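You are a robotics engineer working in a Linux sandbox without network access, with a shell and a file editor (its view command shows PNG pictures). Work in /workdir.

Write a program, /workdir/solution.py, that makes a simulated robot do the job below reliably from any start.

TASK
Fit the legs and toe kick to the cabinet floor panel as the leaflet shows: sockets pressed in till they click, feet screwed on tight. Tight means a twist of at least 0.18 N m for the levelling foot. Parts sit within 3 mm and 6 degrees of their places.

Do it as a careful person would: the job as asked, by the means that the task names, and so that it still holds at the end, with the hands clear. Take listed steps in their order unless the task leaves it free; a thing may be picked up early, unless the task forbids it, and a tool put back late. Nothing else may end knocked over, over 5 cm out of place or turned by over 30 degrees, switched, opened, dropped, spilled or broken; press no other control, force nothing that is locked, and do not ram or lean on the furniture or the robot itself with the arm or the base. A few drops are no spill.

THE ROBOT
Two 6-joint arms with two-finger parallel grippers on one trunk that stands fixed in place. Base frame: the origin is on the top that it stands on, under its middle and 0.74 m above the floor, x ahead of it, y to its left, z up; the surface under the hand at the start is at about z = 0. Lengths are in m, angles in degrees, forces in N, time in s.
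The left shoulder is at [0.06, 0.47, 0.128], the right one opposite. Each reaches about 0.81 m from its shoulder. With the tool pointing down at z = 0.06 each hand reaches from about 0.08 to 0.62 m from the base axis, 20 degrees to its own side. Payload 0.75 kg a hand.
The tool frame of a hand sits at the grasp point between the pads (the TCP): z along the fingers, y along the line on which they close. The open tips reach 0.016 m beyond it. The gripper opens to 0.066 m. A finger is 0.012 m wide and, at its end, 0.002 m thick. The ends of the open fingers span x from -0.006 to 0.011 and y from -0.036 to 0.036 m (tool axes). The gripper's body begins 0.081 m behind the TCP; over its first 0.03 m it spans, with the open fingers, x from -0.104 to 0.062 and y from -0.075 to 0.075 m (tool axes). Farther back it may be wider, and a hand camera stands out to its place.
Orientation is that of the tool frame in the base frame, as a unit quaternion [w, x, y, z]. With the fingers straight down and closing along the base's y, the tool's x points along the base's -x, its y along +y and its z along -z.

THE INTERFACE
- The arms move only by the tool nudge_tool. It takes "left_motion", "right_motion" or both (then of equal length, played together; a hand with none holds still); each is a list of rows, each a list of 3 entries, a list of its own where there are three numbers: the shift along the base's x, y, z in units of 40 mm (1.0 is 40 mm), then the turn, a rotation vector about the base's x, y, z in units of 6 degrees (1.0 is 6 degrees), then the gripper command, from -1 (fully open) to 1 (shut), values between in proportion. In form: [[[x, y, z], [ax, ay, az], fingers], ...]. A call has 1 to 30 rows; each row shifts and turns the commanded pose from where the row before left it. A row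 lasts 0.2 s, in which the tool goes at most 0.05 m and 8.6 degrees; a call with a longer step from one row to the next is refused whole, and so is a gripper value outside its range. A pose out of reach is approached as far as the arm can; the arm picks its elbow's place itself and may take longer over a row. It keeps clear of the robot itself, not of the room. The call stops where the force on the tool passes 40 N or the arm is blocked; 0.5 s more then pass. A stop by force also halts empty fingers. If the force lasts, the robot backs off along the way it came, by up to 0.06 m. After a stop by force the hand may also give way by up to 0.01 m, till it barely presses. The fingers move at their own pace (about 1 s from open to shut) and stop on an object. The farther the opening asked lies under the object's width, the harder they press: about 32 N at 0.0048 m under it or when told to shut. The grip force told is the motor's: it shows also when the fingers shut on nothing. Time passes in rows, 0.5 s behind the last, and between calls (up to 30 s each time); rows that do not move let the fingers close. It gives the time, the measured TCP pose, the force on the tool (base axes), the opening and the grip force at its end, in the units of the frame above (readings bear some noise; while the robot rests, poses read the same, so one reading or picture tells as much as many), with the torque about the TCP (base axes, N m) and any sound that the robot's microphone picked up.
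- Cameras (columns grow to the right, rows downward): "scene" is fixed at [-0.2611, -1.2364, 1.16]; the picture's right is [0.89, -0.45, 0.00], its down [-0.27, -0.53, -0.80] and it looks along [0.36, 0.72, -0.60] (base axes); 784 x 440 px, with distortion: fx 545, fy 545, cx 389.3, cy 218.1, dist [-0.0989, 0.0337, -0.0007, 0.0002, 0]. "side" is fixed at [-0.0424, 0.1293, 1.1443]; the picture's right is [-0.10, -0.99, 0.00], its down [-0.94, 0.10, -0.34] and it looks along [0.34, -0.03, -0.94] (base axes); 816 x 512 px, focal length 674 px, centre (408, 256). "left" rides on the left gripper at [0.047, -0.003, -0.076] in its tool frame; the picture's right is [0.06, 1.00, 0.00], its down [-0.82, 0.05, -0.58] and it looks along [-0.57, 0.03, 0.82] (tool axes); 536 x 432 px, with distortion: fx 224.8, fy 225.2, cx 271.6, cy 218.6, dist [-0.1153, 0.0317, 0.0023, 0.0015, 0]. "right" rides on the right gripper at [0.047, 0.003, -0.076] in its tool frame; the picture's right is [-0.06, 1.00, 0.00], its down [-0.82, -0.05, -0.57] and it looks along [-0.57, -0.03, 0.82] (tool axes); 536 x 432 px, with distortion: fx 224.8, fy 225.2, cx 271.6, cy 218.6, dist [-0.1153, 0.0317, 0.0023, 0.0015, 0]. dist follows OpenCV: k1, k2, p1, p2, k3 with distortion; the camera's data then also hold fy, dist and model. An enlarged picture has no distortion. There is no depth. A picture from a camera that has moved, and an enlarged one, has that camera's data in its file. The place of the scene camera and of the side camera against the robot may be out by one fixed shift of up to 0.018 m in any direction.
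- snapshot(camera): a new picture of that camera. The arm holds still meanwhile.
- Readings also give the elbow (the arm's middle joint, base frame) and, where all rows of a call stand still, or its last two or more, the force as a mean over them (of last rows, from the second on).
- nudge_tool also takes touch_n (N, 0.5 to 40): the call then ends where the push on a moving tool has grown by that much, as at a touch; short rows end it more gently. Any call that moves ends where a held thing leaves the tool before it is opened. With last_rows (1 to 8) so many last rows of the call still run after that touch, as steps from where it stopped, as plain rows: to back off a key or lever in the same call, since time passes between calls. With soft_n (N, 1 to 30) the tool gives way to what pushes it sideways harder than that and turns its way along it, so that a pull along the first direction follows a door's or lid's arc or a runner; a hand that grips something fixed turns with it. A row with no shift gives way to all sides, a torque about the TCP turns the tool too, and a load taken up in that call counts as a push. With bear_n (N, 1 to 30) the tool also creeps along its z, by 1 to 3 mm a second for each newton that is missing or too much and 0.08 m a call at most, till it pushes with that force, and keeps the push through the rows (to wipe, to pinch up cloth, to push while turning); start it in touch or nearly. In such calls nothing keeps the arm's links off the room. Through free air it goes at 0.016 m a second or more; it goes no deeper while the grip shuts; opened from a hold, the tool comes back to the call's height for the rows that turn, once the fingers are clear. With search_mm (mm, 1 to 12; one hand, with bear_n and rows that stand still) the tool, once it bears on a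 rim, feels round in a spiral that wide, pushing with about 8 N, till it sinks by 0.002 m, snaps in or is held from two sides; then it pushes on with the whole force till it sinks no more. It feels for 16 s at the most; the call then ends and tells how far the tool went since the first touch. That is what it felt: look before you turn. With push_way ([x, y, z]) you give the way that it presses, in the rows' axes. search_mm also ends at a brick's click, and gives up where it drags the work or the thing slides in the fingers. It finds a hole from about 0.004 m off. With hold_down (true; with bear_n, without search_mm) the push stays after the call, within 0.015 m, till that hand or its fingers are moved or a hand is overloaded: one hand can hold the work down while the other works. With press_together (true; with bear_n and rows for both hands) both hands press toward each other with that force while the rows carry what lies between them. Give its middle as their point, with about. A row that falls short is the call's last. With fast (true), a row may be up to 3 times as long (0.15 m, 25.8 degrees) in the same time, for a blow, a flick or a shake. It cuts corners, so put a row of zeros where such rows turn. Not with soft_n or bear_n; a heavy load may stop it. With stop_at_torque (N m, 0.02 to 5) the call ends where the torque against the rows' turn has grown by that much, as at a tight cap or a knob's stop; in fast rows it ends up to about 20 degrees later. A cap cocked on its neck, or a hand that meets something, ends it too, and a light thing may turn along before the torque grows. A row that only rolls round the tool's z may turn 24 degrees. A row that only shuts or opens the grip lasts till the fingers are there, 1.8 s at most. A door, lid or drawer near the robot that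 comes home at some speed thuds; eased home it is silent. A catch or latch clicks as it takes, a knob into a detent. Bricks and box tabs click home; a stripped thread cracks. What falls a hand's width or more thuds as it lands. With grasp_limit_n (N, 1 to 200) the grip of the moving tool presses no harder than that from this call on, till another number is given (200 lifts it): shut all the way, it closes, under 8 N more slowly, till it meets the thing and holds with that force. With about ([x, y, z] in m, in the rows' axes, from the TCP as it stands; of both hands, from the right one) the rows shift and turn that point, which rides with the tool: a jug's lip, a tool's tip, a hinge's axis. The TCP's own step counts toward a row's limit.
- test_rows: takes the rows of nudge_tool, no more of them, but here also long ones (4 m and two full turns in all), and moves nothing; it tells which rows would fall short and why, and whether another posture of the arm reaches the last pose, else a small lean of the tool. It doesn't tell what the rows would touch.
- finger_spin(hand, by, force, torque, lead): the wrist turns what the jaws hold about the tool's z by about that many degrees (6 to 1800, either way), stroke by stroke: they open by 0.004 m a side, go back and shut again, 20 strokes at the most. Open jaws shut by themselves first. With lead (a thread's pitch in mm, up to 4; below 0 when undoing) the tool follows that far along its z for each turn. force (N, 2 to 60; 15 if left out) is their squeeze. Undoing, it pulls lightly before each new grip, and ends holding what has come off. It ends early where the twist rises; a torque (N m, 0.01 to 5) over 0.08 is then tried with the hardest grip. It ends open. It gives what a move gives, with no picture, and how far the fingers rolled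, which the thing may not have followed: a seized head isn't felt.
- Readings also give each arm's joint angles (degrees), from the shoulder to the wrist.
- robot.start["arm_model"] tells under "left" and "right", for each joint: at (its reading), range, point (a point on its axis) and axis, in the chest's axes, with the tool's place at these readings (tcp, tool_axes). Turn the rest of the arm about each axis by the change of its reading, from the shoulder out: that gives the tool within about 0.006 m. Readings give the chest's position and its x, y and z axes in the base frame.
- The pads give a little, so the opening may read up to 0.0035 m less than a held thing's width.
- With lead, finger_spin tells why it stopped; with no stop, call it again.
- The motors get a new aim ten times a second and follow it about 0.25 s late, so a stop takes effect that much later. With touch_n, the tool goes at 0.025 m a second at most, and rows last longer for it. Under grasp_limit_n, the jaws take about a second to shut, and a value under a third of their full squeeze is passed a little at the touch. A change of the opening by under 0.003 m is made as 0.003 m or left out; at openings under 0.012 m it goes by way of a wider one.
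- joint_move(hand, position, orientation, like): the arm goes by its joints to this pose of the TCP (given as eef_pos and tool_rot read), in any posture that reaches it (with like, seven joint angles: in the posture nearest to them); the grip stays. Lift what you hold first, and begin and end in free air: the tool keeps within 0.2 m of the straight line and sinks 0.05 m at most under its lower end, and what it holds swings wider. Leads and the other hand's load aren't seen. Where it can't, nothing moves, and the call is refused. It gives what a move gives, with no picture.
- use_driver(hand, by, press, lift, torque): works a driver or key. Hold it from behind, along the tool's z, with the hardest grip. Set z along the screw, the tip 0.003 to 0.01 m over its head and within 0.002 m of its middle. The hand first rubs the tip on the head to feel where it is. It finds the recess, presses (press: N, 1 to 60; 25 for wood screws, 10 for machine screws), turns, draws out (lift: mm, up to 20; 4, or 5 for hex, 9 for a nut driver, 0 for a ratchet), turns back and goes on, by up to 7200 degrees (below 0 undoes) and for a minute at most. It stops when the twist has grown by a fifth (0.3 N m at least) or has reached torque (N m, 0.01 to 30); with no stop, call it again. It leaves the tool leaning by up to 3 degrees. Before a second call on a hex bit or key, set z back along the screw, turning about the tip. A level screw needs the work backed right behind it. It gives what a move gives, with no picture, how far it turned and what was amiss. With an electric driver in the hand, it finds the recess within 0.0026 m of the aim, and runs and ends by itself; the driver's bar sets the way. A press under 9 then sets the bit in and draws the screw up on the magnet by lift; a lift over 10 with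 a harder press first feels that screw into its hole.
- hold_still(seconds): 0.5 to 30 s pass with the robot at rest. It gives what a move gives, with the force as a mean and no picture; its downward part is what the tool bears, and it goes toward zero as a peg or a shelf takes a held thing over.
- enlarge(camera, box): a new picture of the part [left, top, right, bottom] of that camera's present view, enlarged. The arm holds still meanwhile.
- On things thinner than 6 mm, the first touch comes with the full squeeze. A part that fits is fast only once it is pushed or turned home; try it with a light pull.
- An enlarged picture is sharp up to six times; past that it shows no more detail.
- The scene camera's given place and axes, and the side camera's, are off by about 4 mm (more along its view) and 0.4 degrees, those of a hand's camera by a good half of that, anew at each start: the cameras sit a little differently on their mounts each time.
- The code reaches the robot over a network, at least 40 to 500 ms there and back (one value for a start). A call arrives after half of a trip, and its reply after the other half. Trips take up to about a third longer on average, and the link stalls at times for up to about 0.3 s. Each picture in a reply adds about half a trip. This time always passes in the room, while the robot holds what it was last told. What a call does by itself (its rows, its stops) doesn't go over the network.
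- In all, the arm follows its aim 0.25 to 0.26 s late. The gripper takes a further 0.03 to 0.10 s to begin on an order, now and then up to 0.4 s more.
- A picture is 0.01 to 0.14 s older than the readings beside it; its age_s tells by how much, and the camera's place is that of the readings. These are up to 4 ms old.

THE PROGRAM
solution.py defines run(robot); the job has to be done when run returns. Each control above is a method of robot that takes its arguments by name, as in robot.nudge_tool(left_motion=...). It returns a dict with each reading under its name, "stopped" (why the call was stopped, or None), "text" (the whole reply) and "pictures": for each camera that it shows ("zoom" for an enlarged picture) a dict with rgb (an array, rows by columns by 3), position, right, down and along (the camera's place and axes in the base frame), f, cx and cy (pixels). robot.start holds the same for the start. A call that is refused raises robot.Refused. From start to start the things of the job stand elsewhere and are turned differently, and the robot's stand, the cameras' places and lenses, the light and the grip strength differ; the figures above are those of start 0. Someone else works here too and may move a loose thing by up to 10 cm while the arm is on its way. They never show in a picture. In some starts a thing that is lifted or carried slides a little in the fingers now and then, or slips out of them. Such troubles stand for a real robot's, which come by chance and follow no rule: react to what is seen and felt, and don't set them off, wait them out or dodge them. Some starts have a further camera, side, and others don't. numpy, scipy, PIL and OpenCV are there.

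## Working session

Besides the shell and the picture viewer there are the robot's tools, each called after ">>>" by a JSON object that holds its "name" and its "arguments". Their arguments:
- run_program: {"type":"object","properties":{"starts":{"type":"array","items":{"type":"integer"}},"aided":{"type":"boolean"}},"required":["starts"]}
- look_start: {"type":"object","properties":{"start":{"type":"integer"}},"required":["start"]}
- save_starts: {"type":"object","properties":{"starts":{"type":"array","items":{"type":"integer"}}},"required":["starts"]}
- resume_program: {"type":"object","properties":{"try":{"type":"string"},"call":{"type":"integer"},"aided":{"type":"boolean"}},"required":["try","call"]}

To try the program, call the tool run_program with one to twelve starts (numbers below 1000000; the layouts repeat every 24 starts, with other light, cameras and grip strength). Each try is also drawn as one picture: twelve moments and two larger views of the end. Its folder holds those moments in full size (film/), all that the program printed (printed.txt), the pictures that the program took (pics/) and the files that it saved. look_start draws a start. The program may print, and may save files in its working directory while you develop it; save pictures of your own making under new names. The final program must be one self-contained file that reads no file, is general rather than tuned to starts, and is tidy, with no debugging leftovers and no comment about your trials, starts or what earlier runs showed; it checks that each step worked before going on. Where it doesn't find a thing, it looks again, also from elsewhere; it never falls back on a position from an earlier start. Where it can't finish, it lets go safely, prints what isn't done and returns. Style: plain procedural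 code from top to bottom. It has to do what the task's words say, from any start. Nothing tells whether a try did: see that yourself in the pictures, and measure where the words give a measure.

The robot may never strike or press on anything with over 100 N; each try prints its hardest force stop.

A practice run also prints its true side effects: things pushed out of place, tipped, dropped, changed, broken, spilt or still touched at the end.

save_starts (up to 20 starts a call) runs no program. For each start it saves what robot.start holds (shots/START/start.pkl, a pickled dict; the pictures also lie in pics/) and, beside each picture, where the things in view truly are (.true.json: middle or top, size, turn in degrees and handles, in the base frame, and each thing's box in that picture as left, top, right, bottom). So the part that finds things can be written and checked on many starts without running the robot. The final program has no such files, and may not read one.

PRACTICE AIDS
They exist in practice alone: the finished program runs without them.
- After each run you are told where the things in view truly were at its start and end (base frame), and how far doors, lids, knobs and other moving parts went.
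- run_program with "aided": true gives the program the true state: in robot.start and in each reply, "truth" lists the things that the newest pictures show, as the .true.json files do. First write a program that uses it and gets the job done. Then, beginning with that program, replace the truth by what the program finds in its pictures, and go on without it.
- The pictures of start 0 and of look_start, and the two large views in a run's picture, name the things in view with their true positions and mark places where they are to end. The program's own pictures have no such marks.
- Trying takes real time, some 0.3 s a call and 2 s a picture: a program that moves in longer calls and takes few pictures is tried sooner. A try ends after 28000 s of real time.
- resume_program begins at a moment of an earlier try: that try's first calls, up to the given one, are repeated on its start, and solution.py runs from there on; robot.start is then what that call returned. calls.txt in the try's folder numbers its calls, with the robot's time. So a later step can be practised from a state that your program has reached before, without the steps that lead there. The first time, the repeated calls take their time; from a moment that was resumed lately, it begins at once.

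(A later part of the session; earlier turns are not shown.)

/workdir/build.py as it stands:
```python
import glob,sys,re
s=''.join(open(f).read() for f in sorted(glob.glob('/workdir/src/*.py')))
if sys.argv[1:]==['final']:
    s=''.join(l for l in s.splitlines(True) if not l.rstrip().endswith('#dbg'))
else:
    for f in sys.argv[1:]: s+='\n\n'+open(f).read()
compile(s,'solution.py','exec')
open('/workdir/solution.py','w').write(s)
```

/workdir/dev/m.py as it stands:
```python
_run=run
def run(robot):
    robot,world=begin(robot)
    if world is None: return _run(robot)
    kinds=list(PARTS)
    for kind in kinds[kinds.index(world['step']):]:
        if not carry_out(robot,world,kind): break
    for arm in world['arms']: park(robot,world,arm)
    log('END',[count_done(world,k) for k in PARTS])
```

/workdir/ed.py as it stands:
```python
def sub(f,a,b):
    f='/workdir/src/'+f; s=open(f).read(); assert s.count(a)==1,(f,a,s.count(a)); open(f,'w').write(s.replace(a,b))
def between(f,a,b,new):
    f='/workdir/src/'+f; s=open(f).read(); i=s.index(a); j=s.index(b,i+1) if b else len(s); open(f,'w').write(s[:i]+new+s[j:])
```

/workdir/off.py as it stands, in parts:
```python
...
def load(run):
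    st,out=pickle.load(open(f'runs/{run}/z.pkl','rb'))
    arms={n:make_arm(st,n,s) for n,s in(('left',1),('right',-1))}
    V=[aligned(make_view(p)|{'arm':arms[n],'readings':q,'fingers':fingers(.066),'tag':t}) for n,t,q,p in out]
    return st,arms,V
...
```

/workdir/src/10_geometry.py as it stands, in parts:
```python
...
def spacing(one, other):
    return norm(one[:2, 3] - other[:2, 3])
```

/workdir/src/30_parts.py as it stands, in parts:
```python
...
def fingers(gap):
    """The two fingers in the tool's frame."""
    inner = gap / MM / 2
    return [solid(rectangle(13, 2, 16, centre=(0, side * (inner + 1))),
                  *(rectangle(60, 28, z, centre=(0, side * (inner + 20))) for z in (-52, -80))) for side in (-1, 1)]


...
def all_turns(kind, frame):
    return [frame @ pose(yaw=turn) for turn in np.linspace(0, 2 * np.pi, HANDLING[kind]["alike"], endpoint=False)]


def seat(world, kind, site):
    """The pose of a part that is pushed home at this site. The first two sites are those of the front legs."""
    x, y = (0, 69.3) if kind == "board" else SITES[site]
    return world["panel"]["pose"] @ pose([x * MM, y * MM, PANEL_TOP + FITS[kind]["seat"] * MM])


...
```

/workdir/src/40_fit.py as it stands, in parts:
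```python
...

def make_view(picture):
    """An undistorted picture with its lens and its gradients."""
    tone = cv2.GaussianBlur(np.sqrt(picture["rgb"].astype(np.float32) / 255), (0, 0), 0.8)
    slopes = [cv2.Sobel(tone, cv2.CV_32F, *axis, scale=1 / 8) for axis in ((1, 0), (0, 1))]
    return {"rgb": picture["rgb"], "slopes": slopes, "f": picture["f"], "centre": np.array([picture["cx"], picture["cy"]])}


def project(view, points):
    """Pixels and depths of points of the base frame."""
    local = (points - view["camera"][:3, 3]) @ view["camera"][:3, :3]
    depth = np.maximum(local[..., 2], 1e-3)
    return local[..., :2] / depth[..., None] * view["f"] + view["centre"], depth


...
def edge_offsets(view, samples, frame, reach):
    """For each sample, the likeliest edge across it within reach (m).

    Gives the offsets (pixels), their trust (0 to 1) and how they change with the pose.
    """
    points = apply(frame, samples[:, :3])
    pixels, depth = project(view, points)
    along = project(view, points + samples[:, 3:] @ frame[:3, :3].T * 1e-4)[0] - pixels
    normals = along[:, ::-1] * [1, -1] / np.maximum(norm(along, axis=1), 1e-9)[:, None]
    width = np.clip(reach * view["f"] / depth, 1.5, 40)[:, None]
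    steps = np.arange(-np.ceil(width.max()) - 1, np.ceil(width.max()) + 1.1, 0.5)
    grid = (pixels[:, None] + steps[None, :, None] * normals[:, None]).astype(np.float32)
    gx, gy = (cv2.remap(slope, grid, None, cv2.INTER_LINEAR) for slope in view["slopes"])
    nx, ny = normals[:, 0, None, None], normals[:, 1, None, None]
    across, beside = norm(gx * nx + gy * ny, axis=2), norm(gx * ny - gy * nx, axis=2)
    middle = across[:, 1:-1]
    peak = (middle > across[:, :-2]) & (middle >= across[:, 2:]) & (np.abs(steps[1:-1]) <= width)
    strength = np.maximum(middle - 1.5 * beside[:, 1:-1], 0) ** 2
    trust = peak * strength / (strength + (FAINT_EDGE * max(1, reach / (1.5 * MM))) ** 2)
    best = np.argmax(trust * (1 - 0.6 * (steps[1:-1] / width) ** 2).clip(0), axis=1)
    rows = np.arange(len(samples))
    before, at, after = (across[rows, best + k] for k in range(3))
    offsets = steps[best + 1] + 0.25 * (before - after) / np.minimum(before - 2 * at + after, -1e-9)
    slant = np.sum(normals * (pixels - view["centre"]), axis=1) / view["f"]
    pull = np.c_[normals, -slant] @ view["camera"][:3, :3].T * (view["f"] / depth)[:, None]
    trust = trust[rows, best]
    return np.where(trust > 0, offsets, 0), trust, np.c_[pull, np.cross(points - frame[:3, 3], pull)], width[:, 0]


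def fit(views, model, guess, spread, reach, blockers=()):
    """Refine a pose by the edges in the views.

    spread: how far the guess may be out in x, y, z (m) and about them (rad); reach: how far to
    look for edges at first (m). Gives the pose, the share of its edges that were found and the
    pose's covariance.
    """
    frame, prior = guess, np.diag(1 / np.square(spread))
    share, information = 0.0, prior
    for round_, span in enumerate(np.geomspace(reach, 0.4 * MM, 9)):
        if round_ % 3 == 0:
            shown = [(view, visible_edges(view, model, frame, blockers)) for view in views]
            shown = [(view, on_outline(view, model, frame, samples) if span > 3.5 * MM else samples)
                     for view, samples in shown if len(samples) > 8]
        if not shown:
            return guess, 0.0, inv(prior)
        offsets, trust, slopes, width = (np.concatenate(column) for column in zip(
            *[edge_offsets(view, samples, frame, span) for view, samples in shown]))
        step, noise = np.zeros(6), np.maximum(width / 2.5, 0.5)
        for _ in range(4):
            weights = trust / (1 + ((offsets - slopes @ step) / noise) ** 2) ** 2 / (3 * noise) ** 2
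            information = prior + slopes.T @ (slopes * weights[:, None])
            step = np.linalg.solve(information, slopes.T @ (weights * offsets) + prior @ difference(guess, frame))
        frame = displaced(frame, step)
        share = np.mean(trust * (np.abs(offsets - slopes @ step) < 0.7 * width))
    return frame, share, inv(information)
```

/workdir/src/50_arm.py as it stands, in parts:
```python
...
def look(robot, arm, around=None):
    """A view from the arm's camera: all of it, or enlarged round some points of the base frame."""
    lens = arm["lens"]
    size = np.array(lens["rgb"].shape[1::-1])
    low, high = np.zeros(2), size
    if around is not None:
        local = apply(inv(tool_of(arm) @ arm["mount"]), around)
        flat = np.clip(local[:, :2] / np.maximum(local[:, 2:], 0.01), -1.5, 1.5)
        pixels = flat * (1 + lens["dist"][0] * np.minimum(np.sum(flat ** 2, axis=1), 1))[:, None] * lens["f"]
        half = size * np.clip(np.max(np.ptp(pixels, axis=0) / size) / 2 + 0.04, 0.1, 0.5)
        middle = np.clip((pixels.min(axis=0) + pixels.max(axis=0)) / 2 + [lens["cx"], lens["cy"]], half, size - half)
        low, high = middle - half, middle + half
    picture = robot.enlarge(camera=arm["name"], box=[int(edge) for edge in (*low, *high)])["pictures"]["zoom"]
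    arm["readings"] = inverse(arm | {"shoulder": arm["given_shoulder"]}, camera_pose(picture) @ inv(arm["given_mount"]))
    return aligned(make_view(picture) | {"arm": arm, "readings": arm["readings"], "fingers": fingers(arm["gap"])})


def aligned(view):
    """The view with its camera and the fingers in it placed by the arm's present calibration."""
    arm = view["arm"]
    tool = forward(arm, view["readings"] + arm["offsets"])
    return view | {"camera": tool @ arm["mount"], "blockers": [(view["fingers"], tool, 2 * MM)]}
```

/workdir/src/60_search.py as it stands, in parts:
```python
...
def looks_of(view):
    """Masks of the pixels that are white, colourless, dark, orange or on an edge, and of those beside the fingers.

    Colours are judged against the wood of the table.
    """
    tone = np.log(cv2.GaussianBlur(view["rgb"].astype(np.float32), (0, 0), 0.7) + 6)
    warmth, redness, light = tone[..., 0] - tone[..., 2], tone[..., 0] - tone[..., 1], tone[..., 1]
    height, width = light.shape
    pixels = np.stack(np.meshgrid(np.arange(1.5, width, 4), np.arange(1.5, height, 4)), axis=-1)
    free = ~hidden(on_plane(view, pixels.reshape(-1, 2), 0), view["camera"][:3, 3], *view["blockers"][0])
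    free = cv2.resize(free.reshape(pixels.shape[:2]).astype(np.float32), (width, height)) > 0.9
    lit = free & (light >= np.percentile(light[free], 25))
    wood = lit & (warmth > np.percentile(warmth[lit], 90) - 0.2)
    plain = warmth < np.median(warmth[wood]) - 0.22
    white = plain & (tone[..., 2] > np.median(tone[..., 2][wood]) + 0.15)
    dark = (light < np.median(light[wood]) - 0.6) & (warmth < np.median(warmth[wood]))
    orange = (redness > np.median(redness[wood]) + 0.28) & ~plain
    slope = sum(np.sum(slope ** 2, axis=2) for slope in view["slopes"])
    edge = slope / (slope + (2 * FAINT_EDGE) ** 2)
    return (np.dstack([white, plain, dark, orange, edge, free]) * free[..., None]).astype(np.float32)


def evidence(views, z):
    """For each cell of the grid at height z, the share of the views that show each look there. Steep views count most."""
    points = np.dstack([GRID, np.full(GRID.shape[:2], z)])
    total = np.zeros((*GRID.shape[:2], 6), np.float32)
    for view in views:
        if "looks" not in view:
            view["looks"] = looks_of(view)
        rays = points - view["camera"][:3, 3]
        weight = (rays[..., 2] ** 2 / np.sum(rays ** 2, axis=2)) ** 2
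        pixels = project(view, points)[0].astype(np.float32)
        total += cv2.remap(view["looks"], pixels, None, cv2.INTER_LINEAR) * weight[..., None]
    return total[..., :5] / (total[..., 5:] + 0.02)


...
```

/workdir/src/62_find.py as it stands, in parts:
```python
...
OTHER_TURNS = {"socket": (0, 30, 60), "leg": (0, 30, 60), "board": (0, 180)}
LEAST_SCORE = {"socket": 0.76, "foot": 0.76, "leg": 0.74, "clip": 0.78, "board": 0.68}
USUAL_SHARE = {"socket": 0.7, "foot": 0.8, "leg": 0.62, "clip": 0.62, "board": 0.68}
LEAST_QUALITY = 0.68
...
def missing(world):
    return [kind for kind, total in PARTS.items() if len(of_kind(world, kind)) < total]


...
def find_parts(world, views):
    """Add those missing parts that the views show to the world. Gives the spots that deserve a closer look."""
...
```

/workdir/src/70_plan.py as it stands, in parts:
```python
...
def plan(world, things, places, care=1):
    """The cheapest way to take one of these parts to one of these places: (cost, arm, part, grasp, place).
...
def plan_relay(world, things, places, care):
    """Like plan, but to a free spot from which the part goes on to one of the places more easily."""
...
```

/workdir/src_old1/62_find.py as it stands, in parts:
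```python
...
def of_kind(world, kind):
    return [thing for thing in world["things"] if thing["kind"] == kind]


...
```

>>> {"name": "run_program", "arguments": {"starts": [0,1,2,3,4,5,6,7,8,9,10,11], "aided": true}}

```text
start 0: the program ran to its end; ended at 24 s after 10 calls; force stops 0; side effects: none; picture: runs/029_start0/film.png
truly, at the start (base frame, m): cabinet floor panel middle [0.369, 0.125, 0.009], turned -89.0 degrees; square leg middle [0.474, -0.389, 0.044], turned 87.0 degrees; square leg middle [0.435, -0.194, 0.044], turned 23.0 degrees; square leg middle [0.373, -0.256, 0.044], turned 166.0 degrees; square leg middle [0.404, -0.138, 0.044], turned -123.0 degrees; toe kick clip middle [0.239, 0.338, 0.015], turned 88.0 degrees; toe kick clip middle [0.411, 0.355, 0.015], turned 173.0 degrees; toe kick board middle [0.38, 0.52, 0.056], turned 0.0 degrees; leg socket middle [0.317, 0.447, 0.018], turned 94.0 degrees; levelling foot middle [0.25, -0.284, 0.018], turned -42.0 degrees; leg socket middle [0.152, 0.285, 0.018], turned -23.0 degrees; levelling foot middle [0.144, -0.105, 0.018], turned 14.0 degrees; leg socket middle [0.491, 0.372, 0.018], turned -91.0 degrees; levelling foot middle [0.446, -0.32, 0.018], turned -141.0 degrees; leg socket middle [0.379, 0.631, 0.018], turned 95.0 degrees; levelling foot middle [0.251, -0.145, 0.018], turned -101.0 degrees
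truly, at the end (base frame, m): cabinet floor panel middle [0.369, 0.125, 0.009], turned -89.0 degrees; square leg middle [0.474, -0.389, 0.044], turned 87.0 degrees; square leg middle [0.435, -0.194, 0.044], turned 23.0 degrees; square leg middle [0.373, -0.256, 0.044], turned 166.0 degrees; square leg middle [0.404, -0.138, 0.044], turned -123.0 degrees; toe kick clip middle [0.239, 0.338, 0.015], turned 88.0 degrees; toe kick clip middle [0.411, 0.355, 0.015], turned 173.0 degrees; toe kick board middle [0.38, 0.52, 0.056], turned 0.0 degrees; leg socket middle [0.317, 0.447, 0.018], turned 94.0 degrees; levelling foot middle [0.25, -0.284, 0.018], turned -42.0 degrees; leg socket middle [0.152, 0.285, 0.018], turned -23.0 degrees; levelling foot middle [0.144, -0.105, 0.018], turned 14.0 degrees; leg socket middle [0.491, 0.372, 0.018], turned -91.0 degrees; levelling foot middle [0.446, -0.32, 0.018], turned -141.0 degrees; leg socket middle [0.379, 0.631, 0.018], turned 95.0 degrees; levelling foot middle [0.251, -0.145, 0.018], turned -101.0 degrees

start 1: the program ran to its end; ended at 24 s after 10 calls; force stops 0; side effects: none; picture: runs/029_start1/film.png
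truly, at the start (base frame, m): cabinet floor panel middle [0.34, 0.15, 0.009], turned -90.0 degrees; square leg middle [0.229, -0.166, 0.044], turned -93.0 degrees; square leg middle [0.506, -0.209, 0.044], turned 114.0 degrees; square leg middle [0.417, -0.09, 0.044], turned -104.0 degrees; square leg middle [0.158, 0.13, 0.044], turned -31.0 degrees; toe kick clip middle [0.505, 0.376, 0.015], turned -176.0 degrees; toe kick clip middle [0.43, 0.383, 0.015], turned -89.0 degrees; toe kick board middle [0.413, 0.644, 0.046], turned -5.0 degrees; leg socket middle [0.536, 0.487, 0.018], turned 30.0 degrees; levelling foot middle [0.305, -0.248, 0.018], turned -122.0 degrees; leg socket middle [0.215, 0.404, 0.018], turned -165.0 degrees; levelling foot middle [0.499, -0.085, 0.018], turned 1.0 degrees; leg socket middle [0.33, 0.399, 0.018], turned 140.0 degrees; levelling foot middle [0.278, -0.071, 0.018], turned -155.0 degrees; leg socket middle [0.271, 0.52, 0.018], turned -91.0 degrees; levelling foot middle [0.419, -0.273, 0.018], turned -30.0 degrees
truly, at the end (base frame, m): cabinet floor panel middle [0.34, 0.15, 0.009], turned -90.0 degrees; square leg middle [0.229, -0.166, 0.044], turned -93.0 degrees; square leg middle [0.506, -0.209, 0.044], turned 114.0 degrees; square leg middle [0.417, -0.09, 0.044], turned -104.0 degrees; square leg middle [0.158, 0.13, 0.044], turned -31.0 degrees; toe kick clip middle [0.505, 0.376, 0.015], turned -176.0 degrees; toe kick clip middle [0.43, 0.383, 0.015], turned -89.0 degrees; toe kick board middle [0.413, 0.644, 0.046], turned -5.0 degrees; leg socket middle [0.536, 0.487, 0.018], turned 30.0 degrees; levelling foot middle [0.305, -0.248, 0.018], turned -122.0 degrees; leg socket middle [0.215, 0.404,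 0.018], turned -165.0 degrees; levelling foot middle [0.499, -0.085, 0.018], turned 1.0 degrees; leg socket middle [0.33, 0.399, 0.018], turned 140.0 degrees; levelling foot middle [0.278, -0.071, 0.018], turned -155.0 degrees; leg socket middle [0.271, 0.52, 0.018], turned -91.0 degrees; levelling foot middle [0.419, -0.273, 0.018], turned -30.0 degrees

start 2: the program ran to its end; ended at 22 s after 10 calls; force stops 0; side effects: none; picture: runs/029_start2/film.png
truly, at the start (base frame, m): cabinet floor panel middle [0.317, -0.07, 0.009], turned -178.0 degrees; square leg middle [0.301, -0.5, 0.044], turned 141.0 degrees; square leg middle [0.435, -0.367, 0.044], turned -103.0 degrees; square leg middle [0.271, -0.278, 0.044], turned -10.0 degrees; square leg middle [0.139, -0.327, 0.044], turned -108.0 degrees; toe kick clip middle [0.487, 0.143, 0.015], turned -18.0 degrees; toe kick clip middle [0.605, 0.237, 0.015], turned 70.0 degrees; toe kick board middle [0.401, 0.467, 0.046], turned 35.0 degrees; leg socket middle [0.189, 0.192, 0.018], turned -88.0 degrees; levelling foot middle [0.551, -0.417, 0.018], turned -10.0 degrees; leg socket middle [0.197, 0.311, 0.018], turned 42.0 degrees; levelling foot middle [0.427, -0.48, 0.018], turned 68.0 degrees; leg socket middle [0.333, 0.149, 0.018], turned 61.0 degrees; levelling foot middle [0.448, -0.294, 0.018], turned 108.0 degrees; leg socket middle [0.358, 0.28, 0.018], turned -117.0 degrees; levelling foot middle [0.289, -0.409, 0.018], turned -144.0 degrees
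truly, at the end (base frame, m): cabinet floor panel middle [0.317, -0.07, 0.009], turned -178.0 degrees; square leg middle [0.301, -0.5, 0.044], turned 141.0 degrees; square leg middle [0.435, -0.367, 0.044], turned -103.0 degrees; square leg middle [0.271, -0.278, 0.044], turned -10.0 degrees; square leg middle [0.139, -0.327, 0.044], turned -108.0 degrees; toe kick clip middle [0.487, 0.143, 0.015], turned -18.0 degrees; toe kick clip middle [0.605, 0.237, 0.015], turned 70.0 degrees; toe kick board middle [0.401, 0.467, 0.046], turned 35.0 degrees; leg socket middle [0.189, 0.192, 0.018], turned -88.0 degrees; levelling foot middle [0.551, -0.417, 0.018], turned -10.0 degrees; leg socket middle [0.197, 0.311, 0.018], turned 42.0 degrees; levelling foot middle [0.427, -0.48, 0.018], turned 68.0 degrees; leg socket middle [0.333, 0.149, 0.018], turned 61.0 degrees; levelling foot middle [0.448, -0.294, 0.018], turned 108.0 degrees; leg socket middle [0.358, 0.28, 0.018], turned -117.0 degrees; levelling foot middle [0.289, -0.409, 0.018], turned -144.0 degrees

start 3: the program ran to its end; ended at 24 s after 10 calls; force stops 0; side effects: none; picture: runs/029_start3/film.png
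truly, at the start (base frame, m): cabinet floor panel middle [0.341, -0.03, 0.009], turned -90.0 degrees; square leg middle [0.328, -0.534, 0.044], turned -78.0 degrees; square leg middle [0.228, -0.551, 0.044], turned -146.0 degrees; square leg middle [0.157, -0.147, 0.044], turned -103.0 degrees; square leg middle [0.467, -0.258, 0.044], turned 14.0 degrees; toe kick clip middle [0.211, 0.217, 0.015], turned -44.0 degrees; toe kick clip middle [0.592, 0.273, 0.015], turned 8.0 degrees; toe kick board middle [0.38, 0.37, 0.056], turned 0.0 degrees; leg socket middle [0.146, -0.058, 0.018], turned -123.0 degrees; levelling foot middle [0.051, -0.223, 0.018], turned -70.0 degrees; leg socket middle [0.361, 0.484, 0.018], turned -153.0 degrees; levelling foot middle [0.426, -0.395, 0.018], turned 79.0 degrees; leg socket middle [0.435, 0.193, 0.018], turned 65.0 degrees; levelling foot middle [0.296, -0.328, 0.018], turned -33.0 degrees; leg socket middle [0.313, 0.302, 0.018], turned -81.0 degrees; levelling foot middle [0.248, -0.459, 0.018], turned 147.0 degrees
truly, at the end (base frame, m): cabinet floor panel middle [0.341, -0.03, 0.009], turned -90.0 degrees; square leg middle [0.328, -0.534, 0.044], turned -78.0 degrees; square leg middle [0.228, -0.551, 0.044], turned -146.0 degrees; square leg middle [0.157, -0.147, 0.044], turned -103.0 degrees; square leg middle [0.467, -0.258, 0.044], turned 14.0 degrees; toe kick clip middle [0.211, 0.217, 0.015], turned -44.0 degrees; toe kick clip middle [0.592, 0.273, 0.015], turned 8.0 degrees; toe kick board middle [0.38, 0.37, 0.056], turned 0.0 degrees; leg socket middle [0.146, -0.058, 0.018], turned -123.0 degrees; levelling foot middle [0.051, -0.223, 0.018], turned -70.0 degrees; leg socket middle [0.361, 0.484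, 0.018], turned -153.0 degrees; levelling foot middle [0.426, -0.395, 0.018], turned 79.0 degrees; leg socket middle [0.435, 0.193, 0.018], turned 65.0 degrees; levelling foot middle [0.296, -0.328, 0.018], turned -33.0 degrees; leg socket middle [0.313, 0.302, 0.018], turned -81.0 degrees; levelling foot middle [0.248, -0.459, 0.018], turned 147.0 degrees

start 4: the program ran to its end; ended at 24 s after 10 calls; force stops 0; side effects: none; picture: runs/029_start4/film.png
truly, at the start (base frame, m): cabinet floor panel middle [0.294, -0.039, 0.009], turned -3.0 degrees; square leg middle [0.401, -0.267, 0.044], turned -18.0 degrees; square leg middle [0.238, -0.307, 0.044], turned -111.0 degrees; square leg middle [0.281, -0.234, 0.044], turned -143.0 degrees; square leg middle [0.527, -0.267, 0.044], turned 162.0 degrees; toe kick clip middle [0.292, 0.288, 0.015], turned 33.0 degrees; toe kick clip middle [0.453, 0.268, 0.015], turned -103.0 degrees; toe kick board middle [0.38, 0.37, 0.056], turned 0.0 degrees; leg socket middle [0.323, 0.178, 0.018], turned 62.0 degrees; levelling foot middle [0.257, -0.465, 0.018], turned 34.0 degrees; leg socket middle [0.053, 0.241, 0.018], turned -7.0 degrees; levelling foot middle [0.388, -0.471, 0.018], turned -106.0 degrees; leg socket middle [0.494, 0.176, 0.018], turned -142.0 degrees; levelling foot middle [0.469, -0.37, 0.018], turned 83.0 degrees; leg socket middle [0.641, 0.209, 0.018], turned -47.0 degrees; levelling foot middle [0.319, -0.359, 0.018], turned -150.0 degrees
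truly, at the end (base frame, m): cabinet floor panel middle [0.294, -0.039, 0.009], turned -3.0 degrees; square leg middle [0.401, -0.267, 0.044], turned -18.0 degrees; square leg middle [0.238, -0.307, 0.044], turned -111.0 degrees; square leg middle [0.281, -0.234, 0.044], turned -143.0 degrees; square leg middle [0.527, -0.267, 0.044], turned 162.0 degrees; toe kick clip middle [0.292, 0.288, 0.015], turned 33.0 degrees; toe kick clip middle [0.453, 0.268, 0.015], turned -103.0 degrees; toe kick board middle [0.38, 0.37, 0.056], turned 0.0 degrees; leg socket middle [0.323, 0.178, 0.018], turned 62.0 degrees; levelling foot middle [0.257, -0.465, 0.018], turned 34.0 degrees; leg socket middle [0.053, 0.241, 0.018], turned -7.0 degrees; levelling foot middle [0.388, -0.471, 0.018], turned -106.0 degrees; leg socket middle [0.494, 0.176, 0.018], turned -142.0 degrees; levelling foot middle [0.469, -0.37, 0.018], turned 83.0 degrees; leg socket middle [0.641, 0.209, 0.018], turned -47.0 degrees; levelling foot middle [0.319, -0.359, 0.018], turned -150.0 degrees

start 5: the program ran to its end; ended at 24 s after 10 calls; force stops 0; side effects: none; picture: runs/029_start5/film.png
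truly, at the start (base frame, m): cabinet floor panel middle [0.354, 0.022, 0.009], turned -90.0 degrees; square leg middle [0.271, -0.322, 0.044], turned 119.0 degrees; square leg middle [0.533, -0.316, 0.044], turned 105.0 degrees; square leg middle [0.158, -0.081, 0.044], turned 54.0 degrees; square leg middle [0.089, -0.07, 0.044], turned -74.0 degrees; toe kick clip middle [0.273, 0.554, 0.015], turned -117.0 degrees; toe kick clip middle [0.538, 0.361, 0.015], turned -105.0 degrees; toe kick board middle [0.38, 0.47, 0.056], turned 0.0 degrees; leg socket middle [0.148, 0.073, 0.018], turned -161.0 degrees; levelling foot middle [0.452, -0.204, 0.018], turned 169.0 degrees; leg socket middle [0.07, 0.314, 0.018], turned -46.0 degrees; levelling foot middle [0.215, -0.207, 0.018], turned 106.0 degrees; leg socket middle [0.238, 0.322, 0.018], turned -2.0 degrees; levelling foot middle [0.187, -0.294, 0.018], turned 134.0 degrees; leg socket middle [0.325, 0.293, 0.018], turned -98.0 degrees; levelling foot middle [0.344, -0.265, 0.018], turned -27.0 degrees
truly, at the end (base frame, m): cabinet floor panel middle [0.354, 0.022, 0.009], turned -90.0 degrees; square leg middle [0.271, -0.322, 0.044], turned 119.0 degrees; square leg middle [0.533, -0.316, 0.044], turned 105.0 degrees; square leg middle [0.158, -0.081, 0.044], turned 54.0 degrees; square leg middle [0.089, -0.07, 0.044], turned -74.0 degrees; toe kick clip middle [0.273, 0.554, 0.015], turned -117.0 degrees; toe kick clip middle [0.538, 0.361, 0.015], turned -105.0 degrees; toe kick board middle [0.38, 0.47, 0.056], turned 0.0 degrees; leg socket middle [0.148, 0.073, 0.018], turned -161.0 degrees; levelling foot middle [0.452, -0.204, 0.018], turned 169.0 degrees; leg socket middle [0.07, 0.314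, 0.018], turned -46.0 degrees; levelling foot middle [0.215, -0.207, 0.018], turned 106.0 degrees; leg socket middle [0.238, 0.322, 0.018], turned -2.0 degrees; levelling foot middle [0.187, -0.294, 0.018], turned 134.0 degrees; leg socket middle [0.325, 0.293, 0.018], turned -98.0 degrees; levelling foot middle [0.344, -0.265, 0.018], turned -27.0 degrees

start 6: the program ran to its end; ended at 22 s after 10 calls; force stops 0; side effects: none; picture: runs/029_start6/film.png
truly, at the start (base frame, m): cabinet floor panel middle [0.345, 0.022, 0.009], turned 92.0 degrees; square leg middle [0.09, -0.274, 0.044], turned 159.0 degrees; square leg middle [0.524, -0.193, 0.044], turned -27.0 degrees; square leg middle [0.163, -0.189, 0.044], turned -13.0 degrees; square leg middle [0.526, -0.25, 0.044], turned 175.0 degrees; toe kick clip middle [0.126, 0.15, 0.015], turned -17.0 degrees; toe kick clip middle [0.472, 0.28, 0.015], turned -115.0 degrees; toe kick board middle [0.38, 0.47, 0.056], turned 0.0 degrees; leg socket middle [0.368, 0.344, 0.018], turned 156.0 degrees; levelling foot middle [0.331, -0.283, 0.018], turned -161.0 degrees; leg socket middle [0.237, 0.378, 0.018], turned 173.0 degrees; levelling foot middle [0.199, -0.388, 0.018], turned -8.0 degrees; leg socket middle [0.341, 0.246, 0.018], turned -16.0 degrees; levelling foot middle [0.423, -0.222, 0.018], turned -21.0 degrees; leg socket middle [0.183, 0.276, 0.018], turned 127.0 degrees; levelling foot middle [0.491, -0.345, 0.018], turned -3.0 degrees
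truly, at the end (base frame, m): cabinet floor panel middle [0.345, 0.022, 0.009], turned 92.0 degrees; square leg middle [0.09, -0.274, 0.044], turned 159.0 degrees; square leg middle [0.524, -0.193, 0.044], turned -27.0 degrees; square leg middle [0.163, -0.189, 0.044], turned -13.0 degrees; square leg middle [0.526, -0.25, 0.044], turned 175.0 degrees; toe kick clip middle [0.126, 0.15, 0.015], turned -17.0 degrees; toe kick clip middle [0.472, 0.28, 0.015], turned -115.0 degrees; toe kick board middle [0.38, 0.47, 0.056], turned 0.0 degrees; leg socket middle [0.368, 0.344, 0.018], turned 156.0 degrees; levelling foot middle [0.331, -0.283, 0.018], turned -161.0 degrees; leg socket middle [0.237, 0.378, 0.018], turned 173.0 degrees; levelling foot middle [0.199, -0.388, 0.018], turned -8.0 degrees; leg socket middle [0.341, 0.246, 0.018], turned -16.0 degrees; levelling foot middle [0.423, -0.222, 0.018], turned -21.0 degrees; leg socket middle [0.183, 0.276, 0.018], turned 127.0 degrees; levelling foot middle [0.491, -0.345, 0.018], turned -3.0 degrees

start 7: the program ran to its end; ended at 23 s after 10 calls; force stops 0; side effects: none; picture: runs/029_start7/film.png
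truly, at the start (base frame, m): cabinet floor panel middle [0.34, 0.1, 0.009], turned -90.0 degrees; square leg middle [0.214, -0.351, 0.044], turned -178.0 degrees; square leg middle [0.355, -0.117, 0.044], turned -54.0 degrees; square leg middle [0.521, -0.07, 0.044], turned 44.0 degrees; square leg middle [0.467, -0.144, 0.044], turned -154.0 degrees; toe kick clip middle [0.263, 0.392, 0.015], turned 23.0 degrees; toe kick clip middle [0.521, 0.169, 0.015], turned -8.0 degrees; toe kick board middle [0.307, 0.662, 0.046], turned -165.0 degrees; leg socket middle [0.509, 0.45, 0.018], turned 171.0 degrees; levelling foot middle [0.356, -0.374, 0.018], turned 114.0 degrees; leg socket middle [0.238, 0.503, 0.018], turned -57.0 degrees; levelling foot middle [0.124, -0.063, 0.018], turned 62.0 degrees; leg socket middle [0.462, 0.365, 0.018], turned -114.0 degrees; levelling foot middle [0.477, -0.255, 0.018], turned 19.0 degrees; leg socket middle [0.129, 0.241, 0.018], turned -27.0 degrees; levelling foot middle [0.343, -0.223, 0.018], turned -16.0 degrees
truly, at the end (base frame, m): cabinet floor panel middle [0.34, 0.1, 0.009], turned -90.0 degrees; square leg middle [0.214, -0.351, 0.044], turned -178.0 degrees; square leg middle [0.355, -0.117, 0.044], turned -54.0 degrees; square leg middle [0.521, -0.07, 0.044], turned 44.0 degrees; square leg middle [0.467, -0.144, 0.044], turned -154.0 degrees; toe kick clip middle [0.263, 0.392, 0.015], turned 23.0 degrees; toe kick clip middle [0.521, 0.169, 0.015], turned -8.0 degrees; toe kick board middle [0.307, 0.662, 0.046], turned -165.0 degrees; leg socket middle [0.509, 0.45, 0.018], turned 171.0 degrees; levelling foot middle [0.356, -0.374, 0.018], turned 114.0 degrees; leg socket middle [0.238, 0.503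, 0.018], turned -57.0 degrees; levelling foot middle [0.124, -0.063, 0.018], turned 62.0 degrees; leg socket middle [0.462, 0.365, 0.018], turned -114.0 degrees; levelling foot middle [0.477, -0.255, 0.018], turned 19.0 degrees; leg socket middle [0.129, 0.241, 0.018], turned -27.0 degrees; levelling foot middle [0.343, -0.223, 0.018], turned -16.0 degrees

start 8: the program ran to its end; ended at 25 s after 10 calls; force stops 0; side effects: none; picture: runs/029_start8/film.png
truly, at the start (base frame, m): cabinet floor panel middle [0.336, 0.059, 0.009], turned -91.0 degrees; square leg middle [0.099, -0.021, 0.044], turned -92.0 degrees; square leg middle [0.16, -0.235, 0.044], turned -109.0 degrees; square leg middle [0.284, -0.192, 0.044], turned 88.0 degrees; square leg middle [0.429, -0.203, 0.044], turned 90.0 degrees; toe kick clip middle [0.46, 0.302, 0.015], turned -126.0 degrees; toe kick clip middle [0.504, 0.423, 0.015], turned 41.0 degrees; toe kick board middle [0.421, 0.56, 0.046], turned 168.0 degrees; leg socket middle [0.105, 0.127, 0.018], turned 60.0 degrees; levelling foot middle [0.606, -0.294, 0.018], turned 88.0 degrees; leg socket middle [0.317, 0.399, 0.018], turned -52.0 degrees; levelling foot middle [0.534, -0.148, 0.018], turned -24.0 degrees; leg socket middle [0.315, 0.282, 0.018], turned -85.0 degrees; levelling foot middle [0.301, -0.326, 0.018], turned 141.0 degrees; leg socket middle [0.104, 0.226, 0.018], turned 19.0 degrees; levelling foot middle [0.284, -0.432, 0.018], turned -165.0 degrees
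truly, at the end (base frame, m): cabinet floor panel middle [0.336, 0.059, 0.009], turned -91.0 degrees; square leg middle [0.099, -0.021, 0.044], turned -92.0 degrees; square leg middle [0.16, -0.235, 0.044], turned -109.0 degrees; square leg middle [0.284, -0.192, 0.044], turned 88.0 degrees; square leg middle [0.429, -0.203, 0.044], turned 90.0 degrees; toe kick clip middle [0.46, 0.302, 0.015], turned -126.0 degrees; toe kick clip middle [0.504, 0.423, 0.015], turned 41.0 degrees; toe kick board middle [0.421, 0.56, 0.046], turned 168.0 degrees; leg socket middle [0.105, 0.127, 0.018], turned 60.0 degrees; levelling foot middle [0.606, -0.294, 0.018], turned 88.0 degrees; leg socket middle [0.317, 0.399, 0.018], turned -52.0 degrees; levelling foot middle [0.534, -0.148, 0.018], turned -24.0 degrees; leg socket middle [0.315, 0.282, 0.018], turned -85.0 degrees; levelling foot middle [0.301, -0.326, 0.018], turned 141.0 degrees; leg socket middle [0.104, 0.226, 0.018], turned 19.0 degrees; levelling foot middle [0.284, -0.432, 0.018], turned -165.0 degrees

start 9: the program ran to its end; ended at 25 s after 10 calls; force stops 0; side effects: none; picture: runs/029_start9/film.png
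truly, at the start (base frame, m): cabinet floor panel middle [0.34, -0.05, 0.009], turned -90.0 degrees; square leg middle [0.202, -0.47, 0.044], turned -32.0 degrees; square leg middle [0.446, -0.285, 0.044], turned 43.0 degrees; square leg middle [0.502, -0.271, 0.044], turned 13.0 degrees; square leg middle [0.054, -0.273, 0.044], turned -107.0 degrees; toe kick clip middle [0.242, 0.196, 0.015], turned 156.0 degrees; toe kick clip middle [0.341, 0.266, 0.015], turned 36.0 degrees; toe kick board middle [0.518, 0.174, 0.046], turned 89.0 degrees; leg socket middle [0.116, 0.141, 0.018], turned 114.0 degrees; levelling foot middle [0.487, -0.395, 0.018], turned 86.0 degrees; leg socket middle [0.139, 0.255, 0.018], turned 3.0 degrees; levelling foot middle [0.32, -0.522, 0.018], turned -17.0 degrees; leg socket middle [0.251, 0.455, 0.018], turned -149.0 degrees; levelling foot middle [0.574, -0.408, 0.018], turned 97.0 degrees; leg socket middle [0.471, 0.468, 0.018], turned 158.0 degrees; levelling foot middle [0.119, -0.184, 0.018], turned 162.0 degrees
truly, at the end (base frame, m): cabinet floor panel middle [0.34, -0.05, 0.009], turned -90.0 degrees; square leg middle [0.202, -0.47, 0.044], turned -32.0 degrees; square leg middle [0.446, -0.285, 0.044], turned 43.0 degrees; square leg middle [0.502, -0.271, 0.044], turned 13.0 degrees; square leg middle [0.054, -0.273, 0.044], turned -107.0 degrees; toe kick clip middle [0.242, 0.196, 0.015], turned 156.0 degrees; toe kick clip middle [0.341, 0.266, 0.015], turned 36.0 degrees; toe kick board middle [0.518, 0.174, 0.046], turned 89.0 degrees; leg socket middle [0.116, 0.141, 0.018], turned 114.0 degrees; levelling foot middle [0.487, -0.395, 0.018], turned 86.0 degrees; leg socket middle [0.139, 0.255, 0.018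], turned 3.0 degrees; levelling foot middle [0.32, -0.522, 0.018], turned -17.0 degrees; leg socket middle [0.251, 0.455, 0.018], turned -149.0 degrees; levelling foot middle [0.574, -0.408, 0.018], turned 97.0 degrees; leg socket middle [0.471, 0.468, 0.018], turned 158.0 degrees; levelling foot middle [0.119, -0.184, 0.018], turned 162.0 degrees

start 10: the program ran to its end; ended at 22 s after 10 calls; force stops 0; side effects: none; picture: runs/029_start10/film.png
truly, at the start (base frame, m): cabinet floor panel middle [0.293, 0.052, 0.009], turned 180.0 degrees; square leg middle [0.367, -0.301, 0.044], turned -21.0 degrees; square leg middle [0.442, -0.138, 0.044], turned -42.0 degrees; square leg middle [0.201, -0.137, 0.044], turned 33.0 degrees; square leg middle [0.206, -0.255, 0.044], turned 119.0 degrees; toe kick clip middle [0.419, 0.339, 0.015], turned -146.0 degrees; toe kick clip middle [0.387, 0.239, 0.015], turned -81.0 degrees; toe kick board middle [0.423, 0.513, 0.046], turned -2.0 degrees; leg socket middle [0.173, 0.278, 0.018], turned 95.0 degrees; levelling foot middle [0.199, -0.377, 0.018], turned -108.0 degrees; leg socket middle [0.216, 0.438, 0.018], turned -153.0 degrees; levelling foot middle [0.347, -0.162, 0.018], turned -136.0 degrees; leg socket middle [0.297, 0.279, 0.018], turned -117.0 degrees; levelling foot middle [0.536, -0.363, 0.018], turned -61.0 degrees; leg socket middle [0.511, 0.396, 0.018], turned 64.0 degrees; levelling foot middle [0.418, -0.408, 0.018], turned -13.0 degrees
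truly, at the end (base frame, m): cabinet floor panel middle [0.293, 0.052, 0.009], turned 180.0 degrees; square leg middle [0.367, -0.301, 0.044], turned -21.0 degrees; square leg middle [0.442, -0.138, 0.044], turned -42.0 degrees; square leg middle [0.201, -0.137, 0.044], turned 33.0 degrees; square leg middle [0.206, -0.255, 0.044], turned 119.0 degrees; toe kick clip middle [0.419, 0.339, 0.015], turned -146.0 degrees; toe kick clip middle [0.387, 0.239, 0.015], turned -81.0 degrees; toe kick board middle [0.423, 0.513, 0.046], turned -2.0 degrees; leg socket middle [0.173, 0.278, 0.018], turned 95.0 degrees; levelling foot middle [0.199, -0.377, 0.018], turned -108.0 degrees; leg socket middle [0.216, 0.438, 0.018], turned -153.0 degrees; levelling foot middle [0.347, -0.162, 0.018], turned -136.0 degrees; leg socket middle [0.297, 0.279, 0.018], turned -117.0 degrees; levelling foot middle [0.536, -0.363, 0.018], turned -61.0 degrees; leg socket middle [0.511, 0.396, 0.018], turned 64.0 degrees; levelling foot middle [0.418, -0.408, 0.018], turned -13.0 degrees

start 11: the program ran to its end; ended at 22 s after 10 calls; force stops 0; side effects: none; picture: runs/029_start11/film.png
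truly, at the start (base frame, m): cabinet floor panel middle [0.34, 0.1, 0.009], turned -90.0 degrees; square leg middle [0.102, 0.084, 0.044], turned 102.0 degrees; square leg middle [0.042, -0.14, 0.044], turned 141.0 degrees; square leg middle [0.517, 0.033, 0.044], turned -40.0 degrees; square leg middle [0.159, 0.162, 0.044], turned 153.0 degrees; toe kick clip middle [0.524, 0.363, 0.015], turned 2.0 degrees; toe kick clip middle [0.472, 0.439, 0.015], turned -80.0 degrees; toe kick board middle [0.372, 0.577, 0.046], turned -16.0 degrees; leg socket middle [0.243, 0.383, 0.018], turned -151.0 degrees; levelling foot middle [0.222, -0.273, 0.018], turned -143.0 degrees; leg socket middle [0.454, 0.358, 0.018], turned 92.0 degrees; levelling foot middle [0.307, -0.235, 0.018], turned -97.0 degrees; leg socket middle [0.345, 0.326, 0.018], turned -115.0 degrees; levelling foot middle [0.347, -0.335, 0.018], turned -132.0 degrees; leg socket middle [0.343, 0.447, 0.018], turned -128.0 degrees; levelling foot middle [0.466, -0.191, 0.018], turned -113.0 degrees
truly, at the end (base frame, m): cabinet floor panel middle [0.34, 0.1, 0.009], turned -90.0 degrees; square leg middle [0.102, 0.084, 0.044], turned 102.0 degrees; square leg middle [0.042, -0.14, 0.044], turned 141.0 degrees; square leg middle [0.517, 0.033, 0.044], turned -40.0 degrees; square leg middle [0.159, 0.162, 0.044], turned 153.0 degrees; toe kick clip middle [0.524, 0.363, 0.015], turned 2.0 degrees; toe kick clip middle [0.472, 0.439, 0.015], turned -80.0 degrees; toe kick board middle [0.372, 0.577, 0.046], turned -16.0 degrees; leg socket middle [0.243, 0.383, 0.018], turned -151.0 degrees; levelling foot middle [0.222, -0.273, 0.018], turned -143.0 degrees; leg socket middle [0.454, 0.358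, 0.018], turned 92.0 degrees; levelling foot middle [0.307, -0.235, 0.018], turned -97.0 degrees; leg socket middle [0.345, 0.326, 0.018], turned -115.0 degrees; levelling foot middle [0.347, -0.335, 0.018], turned -132.0 degrees; leg socket middle [0.343, 0.447, 0.018], turned -128.0 degrees; levelling foot middle [0.466, -0.191, 0.018], turned -113.0 degrees
```

```bash
cd /workdir; cat conc.txt
```

```text
5990 285.7 29.3 5.1 340.2
5986 285.5 28.7 8.2 342.4
5994 285.8 29.3 7.4 342.4
5998 285.9 29.2 7.7 342.7
6030 305.0 27.4 3.7 356.1
6027 305.1 27.9 5.6 358.6
6022 305.0 28.2 5.5 358.7
6018 304.8 31.8 5.8 362.4
6038 324.6 27.9 3.4 375.9
6050 325.9 28.0 3.7 377.6
6054 326.6 28.6 4.0 379.2
6062 326.9 29.0 5.2 381.1
```

```bash
cd /workdir; date -d '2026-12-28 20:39:50' +%s; ls -l --time-style=full-iso conc.txt runs/029_start{0,4,8,11}/calls.txt; cat runs/029_start0/calls.txt | head -12; ls runs/027_start0 | grep -v -E '^ck|^o[0-9]'; tail -5 runs/027_start0/calls.txt
```

```text
1798490390
-rw-r--r-- 1 agent agent 312 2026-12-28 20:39:41.136907795 +0000 conc.txt
-rw-r--r-- 1 agent agent 187 1970-01-01 00:00:00.000000000 +0000 runs/029_start0/calls.txt
-rw-r--r-- 1 agent agent 187 1970-01-01 00:00:00.000000000 +0000 runs/029_start11/calls.txt
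-rw-r--r-- 1 agent agent 187 1970-01-01 00:00:00.000000000 +0000 runs/029_start4/calls.txt
-rw-r--r-- 1 agent agent 187 1970-01-01 00:00:00.000000000 +0000 runs/029_start8/calls.txt
1 3.7 s hold_still
2 7.5 s hold_still
3 11.3 s hold_still
4 15.1 s hold_still
5 18.9 s hold_still
6 22.6 s hold_still
7 22.9 s enlarge
8 23.3 s enlarge
9 23.7 s enlarge
10 24.1 s enlarge
calls.txt
film
film.png
log.txt
moves.pkl
pics
printed.txt
solution.py
z.pkl
716 1445.1 s nudge_tool
717 1446.7 s nudge_tool
718 1447.0 s enlarge
719 1447.4 s enlarge
720 1450.9 s nudge_tool
```

```bash
cd /workdir; cat > e.py <<'E'
from ed import *
between('40_fit.py','def make_view','def project','''def slopes_of(view):
    """The picture's gradients along its columns and its rows."""
    tone = cv2.GaussianBlur(np.sqrt(view["rgb"].astype(np.float32) / 255), (0, 0), 0.8)
    return [cv2.Sobel(tone, cv2.CV_32F, *axis, scale=1 / 8) for axis in ((1, 0), (0, 1))]


''')
sub('40_fit.py','''    frame, prior = guess, np.diag(1 / np.square(spread))
''','''    views = [view | {"slopes": slopes_of(view)} for view in views]
    frame, prior = guess, np.diag(1 / np.square(spread))
''')
sub('50_arm.py','''    return aligned(make_view(picture) | {"arm": arm, "readings": arm["readings"], "fingers": fingers(arm["gap"])})''',
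'''    return aligned({"rgb": picture["rgb"], "f": picture["f"], "centre": np.array([picture["cx"], picture["cy"]]),
                    "arm": arm, "readings": arm["readings"], "fingers": fingers(arm["gap"])})''')
sub('60_search.py','for slope in view["slopes"])','for slope in slopes_of(view))')
sub('60_search.py','* free[..., None]).astype(np.float32)','* free[..., None] * 255).astype(np.uint8)')
sub('60_search.py','(total[..., 5:] + 0.02)','(total[..., 5:] + 5)')
sub('62_find.py','"board": 0.68}\nLEAST_Q','"board": 0.62}\nLEAST_Q')
E
python e.py; grep -n make_view src/*.py *.py | head; python build.py dev/h.py dev/m.py; cat > mem.py <<'E'
import pickle,resource,time,sys
import solution as S, numpy as np
S.log=lambda *a: None
print('base',resource.getrusage(resource.RUSAGE_SELF).ru_maxrss/1e3)
start,world,views=pickle.load(open(sys.argv[1],'rb'))
print('loaded',resource.getrusage(resource.RUSAGE_SELF).ru_maxrss/1e3,len(views))
old=[t for t in world['things'] if t['kind'] in S.PARTS]
world['things']=[t for t in world['things'] if t['kind'] not in S.PARTS]
t=time.process_time(); S.find_parts(world,views); print('find',time.process_time()-t,resource.getrusage(resource.RUSAGE_SELF).ru_maxrss/1e3,S.missing(world))
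print([round(min(S.spacing(o['pose'],t['pose']) for t in world['things'])*1e3,1) for o in old])
for kind in S.PARTS:
    loose=S.of_kind(world,kind); places=[p for s in range(S.PARTS[kind]) for p in S.all_turns(kind,S.seat(world,kind,s))]
    t=time.process_time(); S.plan(world,loose,places); S.plan_relay(world,loose,places,1); print(kind,time.process_time()-t,resource.getrusage(resource.RUSAGE_SELF).ru_maxrss/1e3)
E
python mem.py runs/027_start0/z.pkl
```

```text
c1.py:7:        out.append((k,T,v|{'slopes':make_view({'rgb':v['rgb'],'f':1,'cx':0,'cy':0})['slopes']}))
dims.py:27:        v=make_view(z,camT(z)); T=pose([*t['centre'][:2],t['foot_top_z'][0]],t['yaw']*DEG)
e.py:2:between('40_fit.py','def make_view','def project','''def slopes_of(view):
e.py:13:sub('50_arm.py','''    return aligned(make_view(picture) | {"arm": arm, "readings": arm["readings"], "fingers": fingers(arm["gap"])})''',
off.py:5:    V=[aligned(make_view(p)|{'arm':arms[n],'readings':q,'fingers':fingers(.066),'tag':t}) for n,t,q,p in out]
base 99.232
loaded 126.16 31
find 8.094308206 237.648 []
[np.float64(0.0), np.float64(0.0), np.float64(0.0), np.float64(0.0), np.float64(0.0), np.float64(0.0), np.float64(0.0), np.float64(0.0), np.float64(0.0), np.float64(0.0), np.float64(0.0), np.float64(0.0), np.float64(0.0), np.float64(0.0), np.float64(0.0)]Traceback (most recent call last):
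  File "/workdir/mem.py", line 13, in <module>
    t=time.process_time(); S.plan(world,loose,places); S.plan_relay(world,loose,places,1); print(kind,time.process_time()-t,resource.getrusage(resource.RUSAGE_SELF).ru_maxrss/1e3)
                           ~~~~~~^^^^^^^^^^^^^^^^^^^^
  File "/workdir/solution.py", line 961, in plan
    cost += crowding(world, arm, thing, grasp, thing["pose"])
            ~~~~~~~~^^^^^^^^^^^^^^^^^^^^^^^^^^^^^^^^^^^^^^^^^
  File "/workdir/solution.py", line 940, in crowding
    offsets = [difference(tool, failed) for name, failed in world["snags"] if name == arm["name"]]
                                                            ~~~~~^^^^^^^^^
KeyError: 'snags'
```

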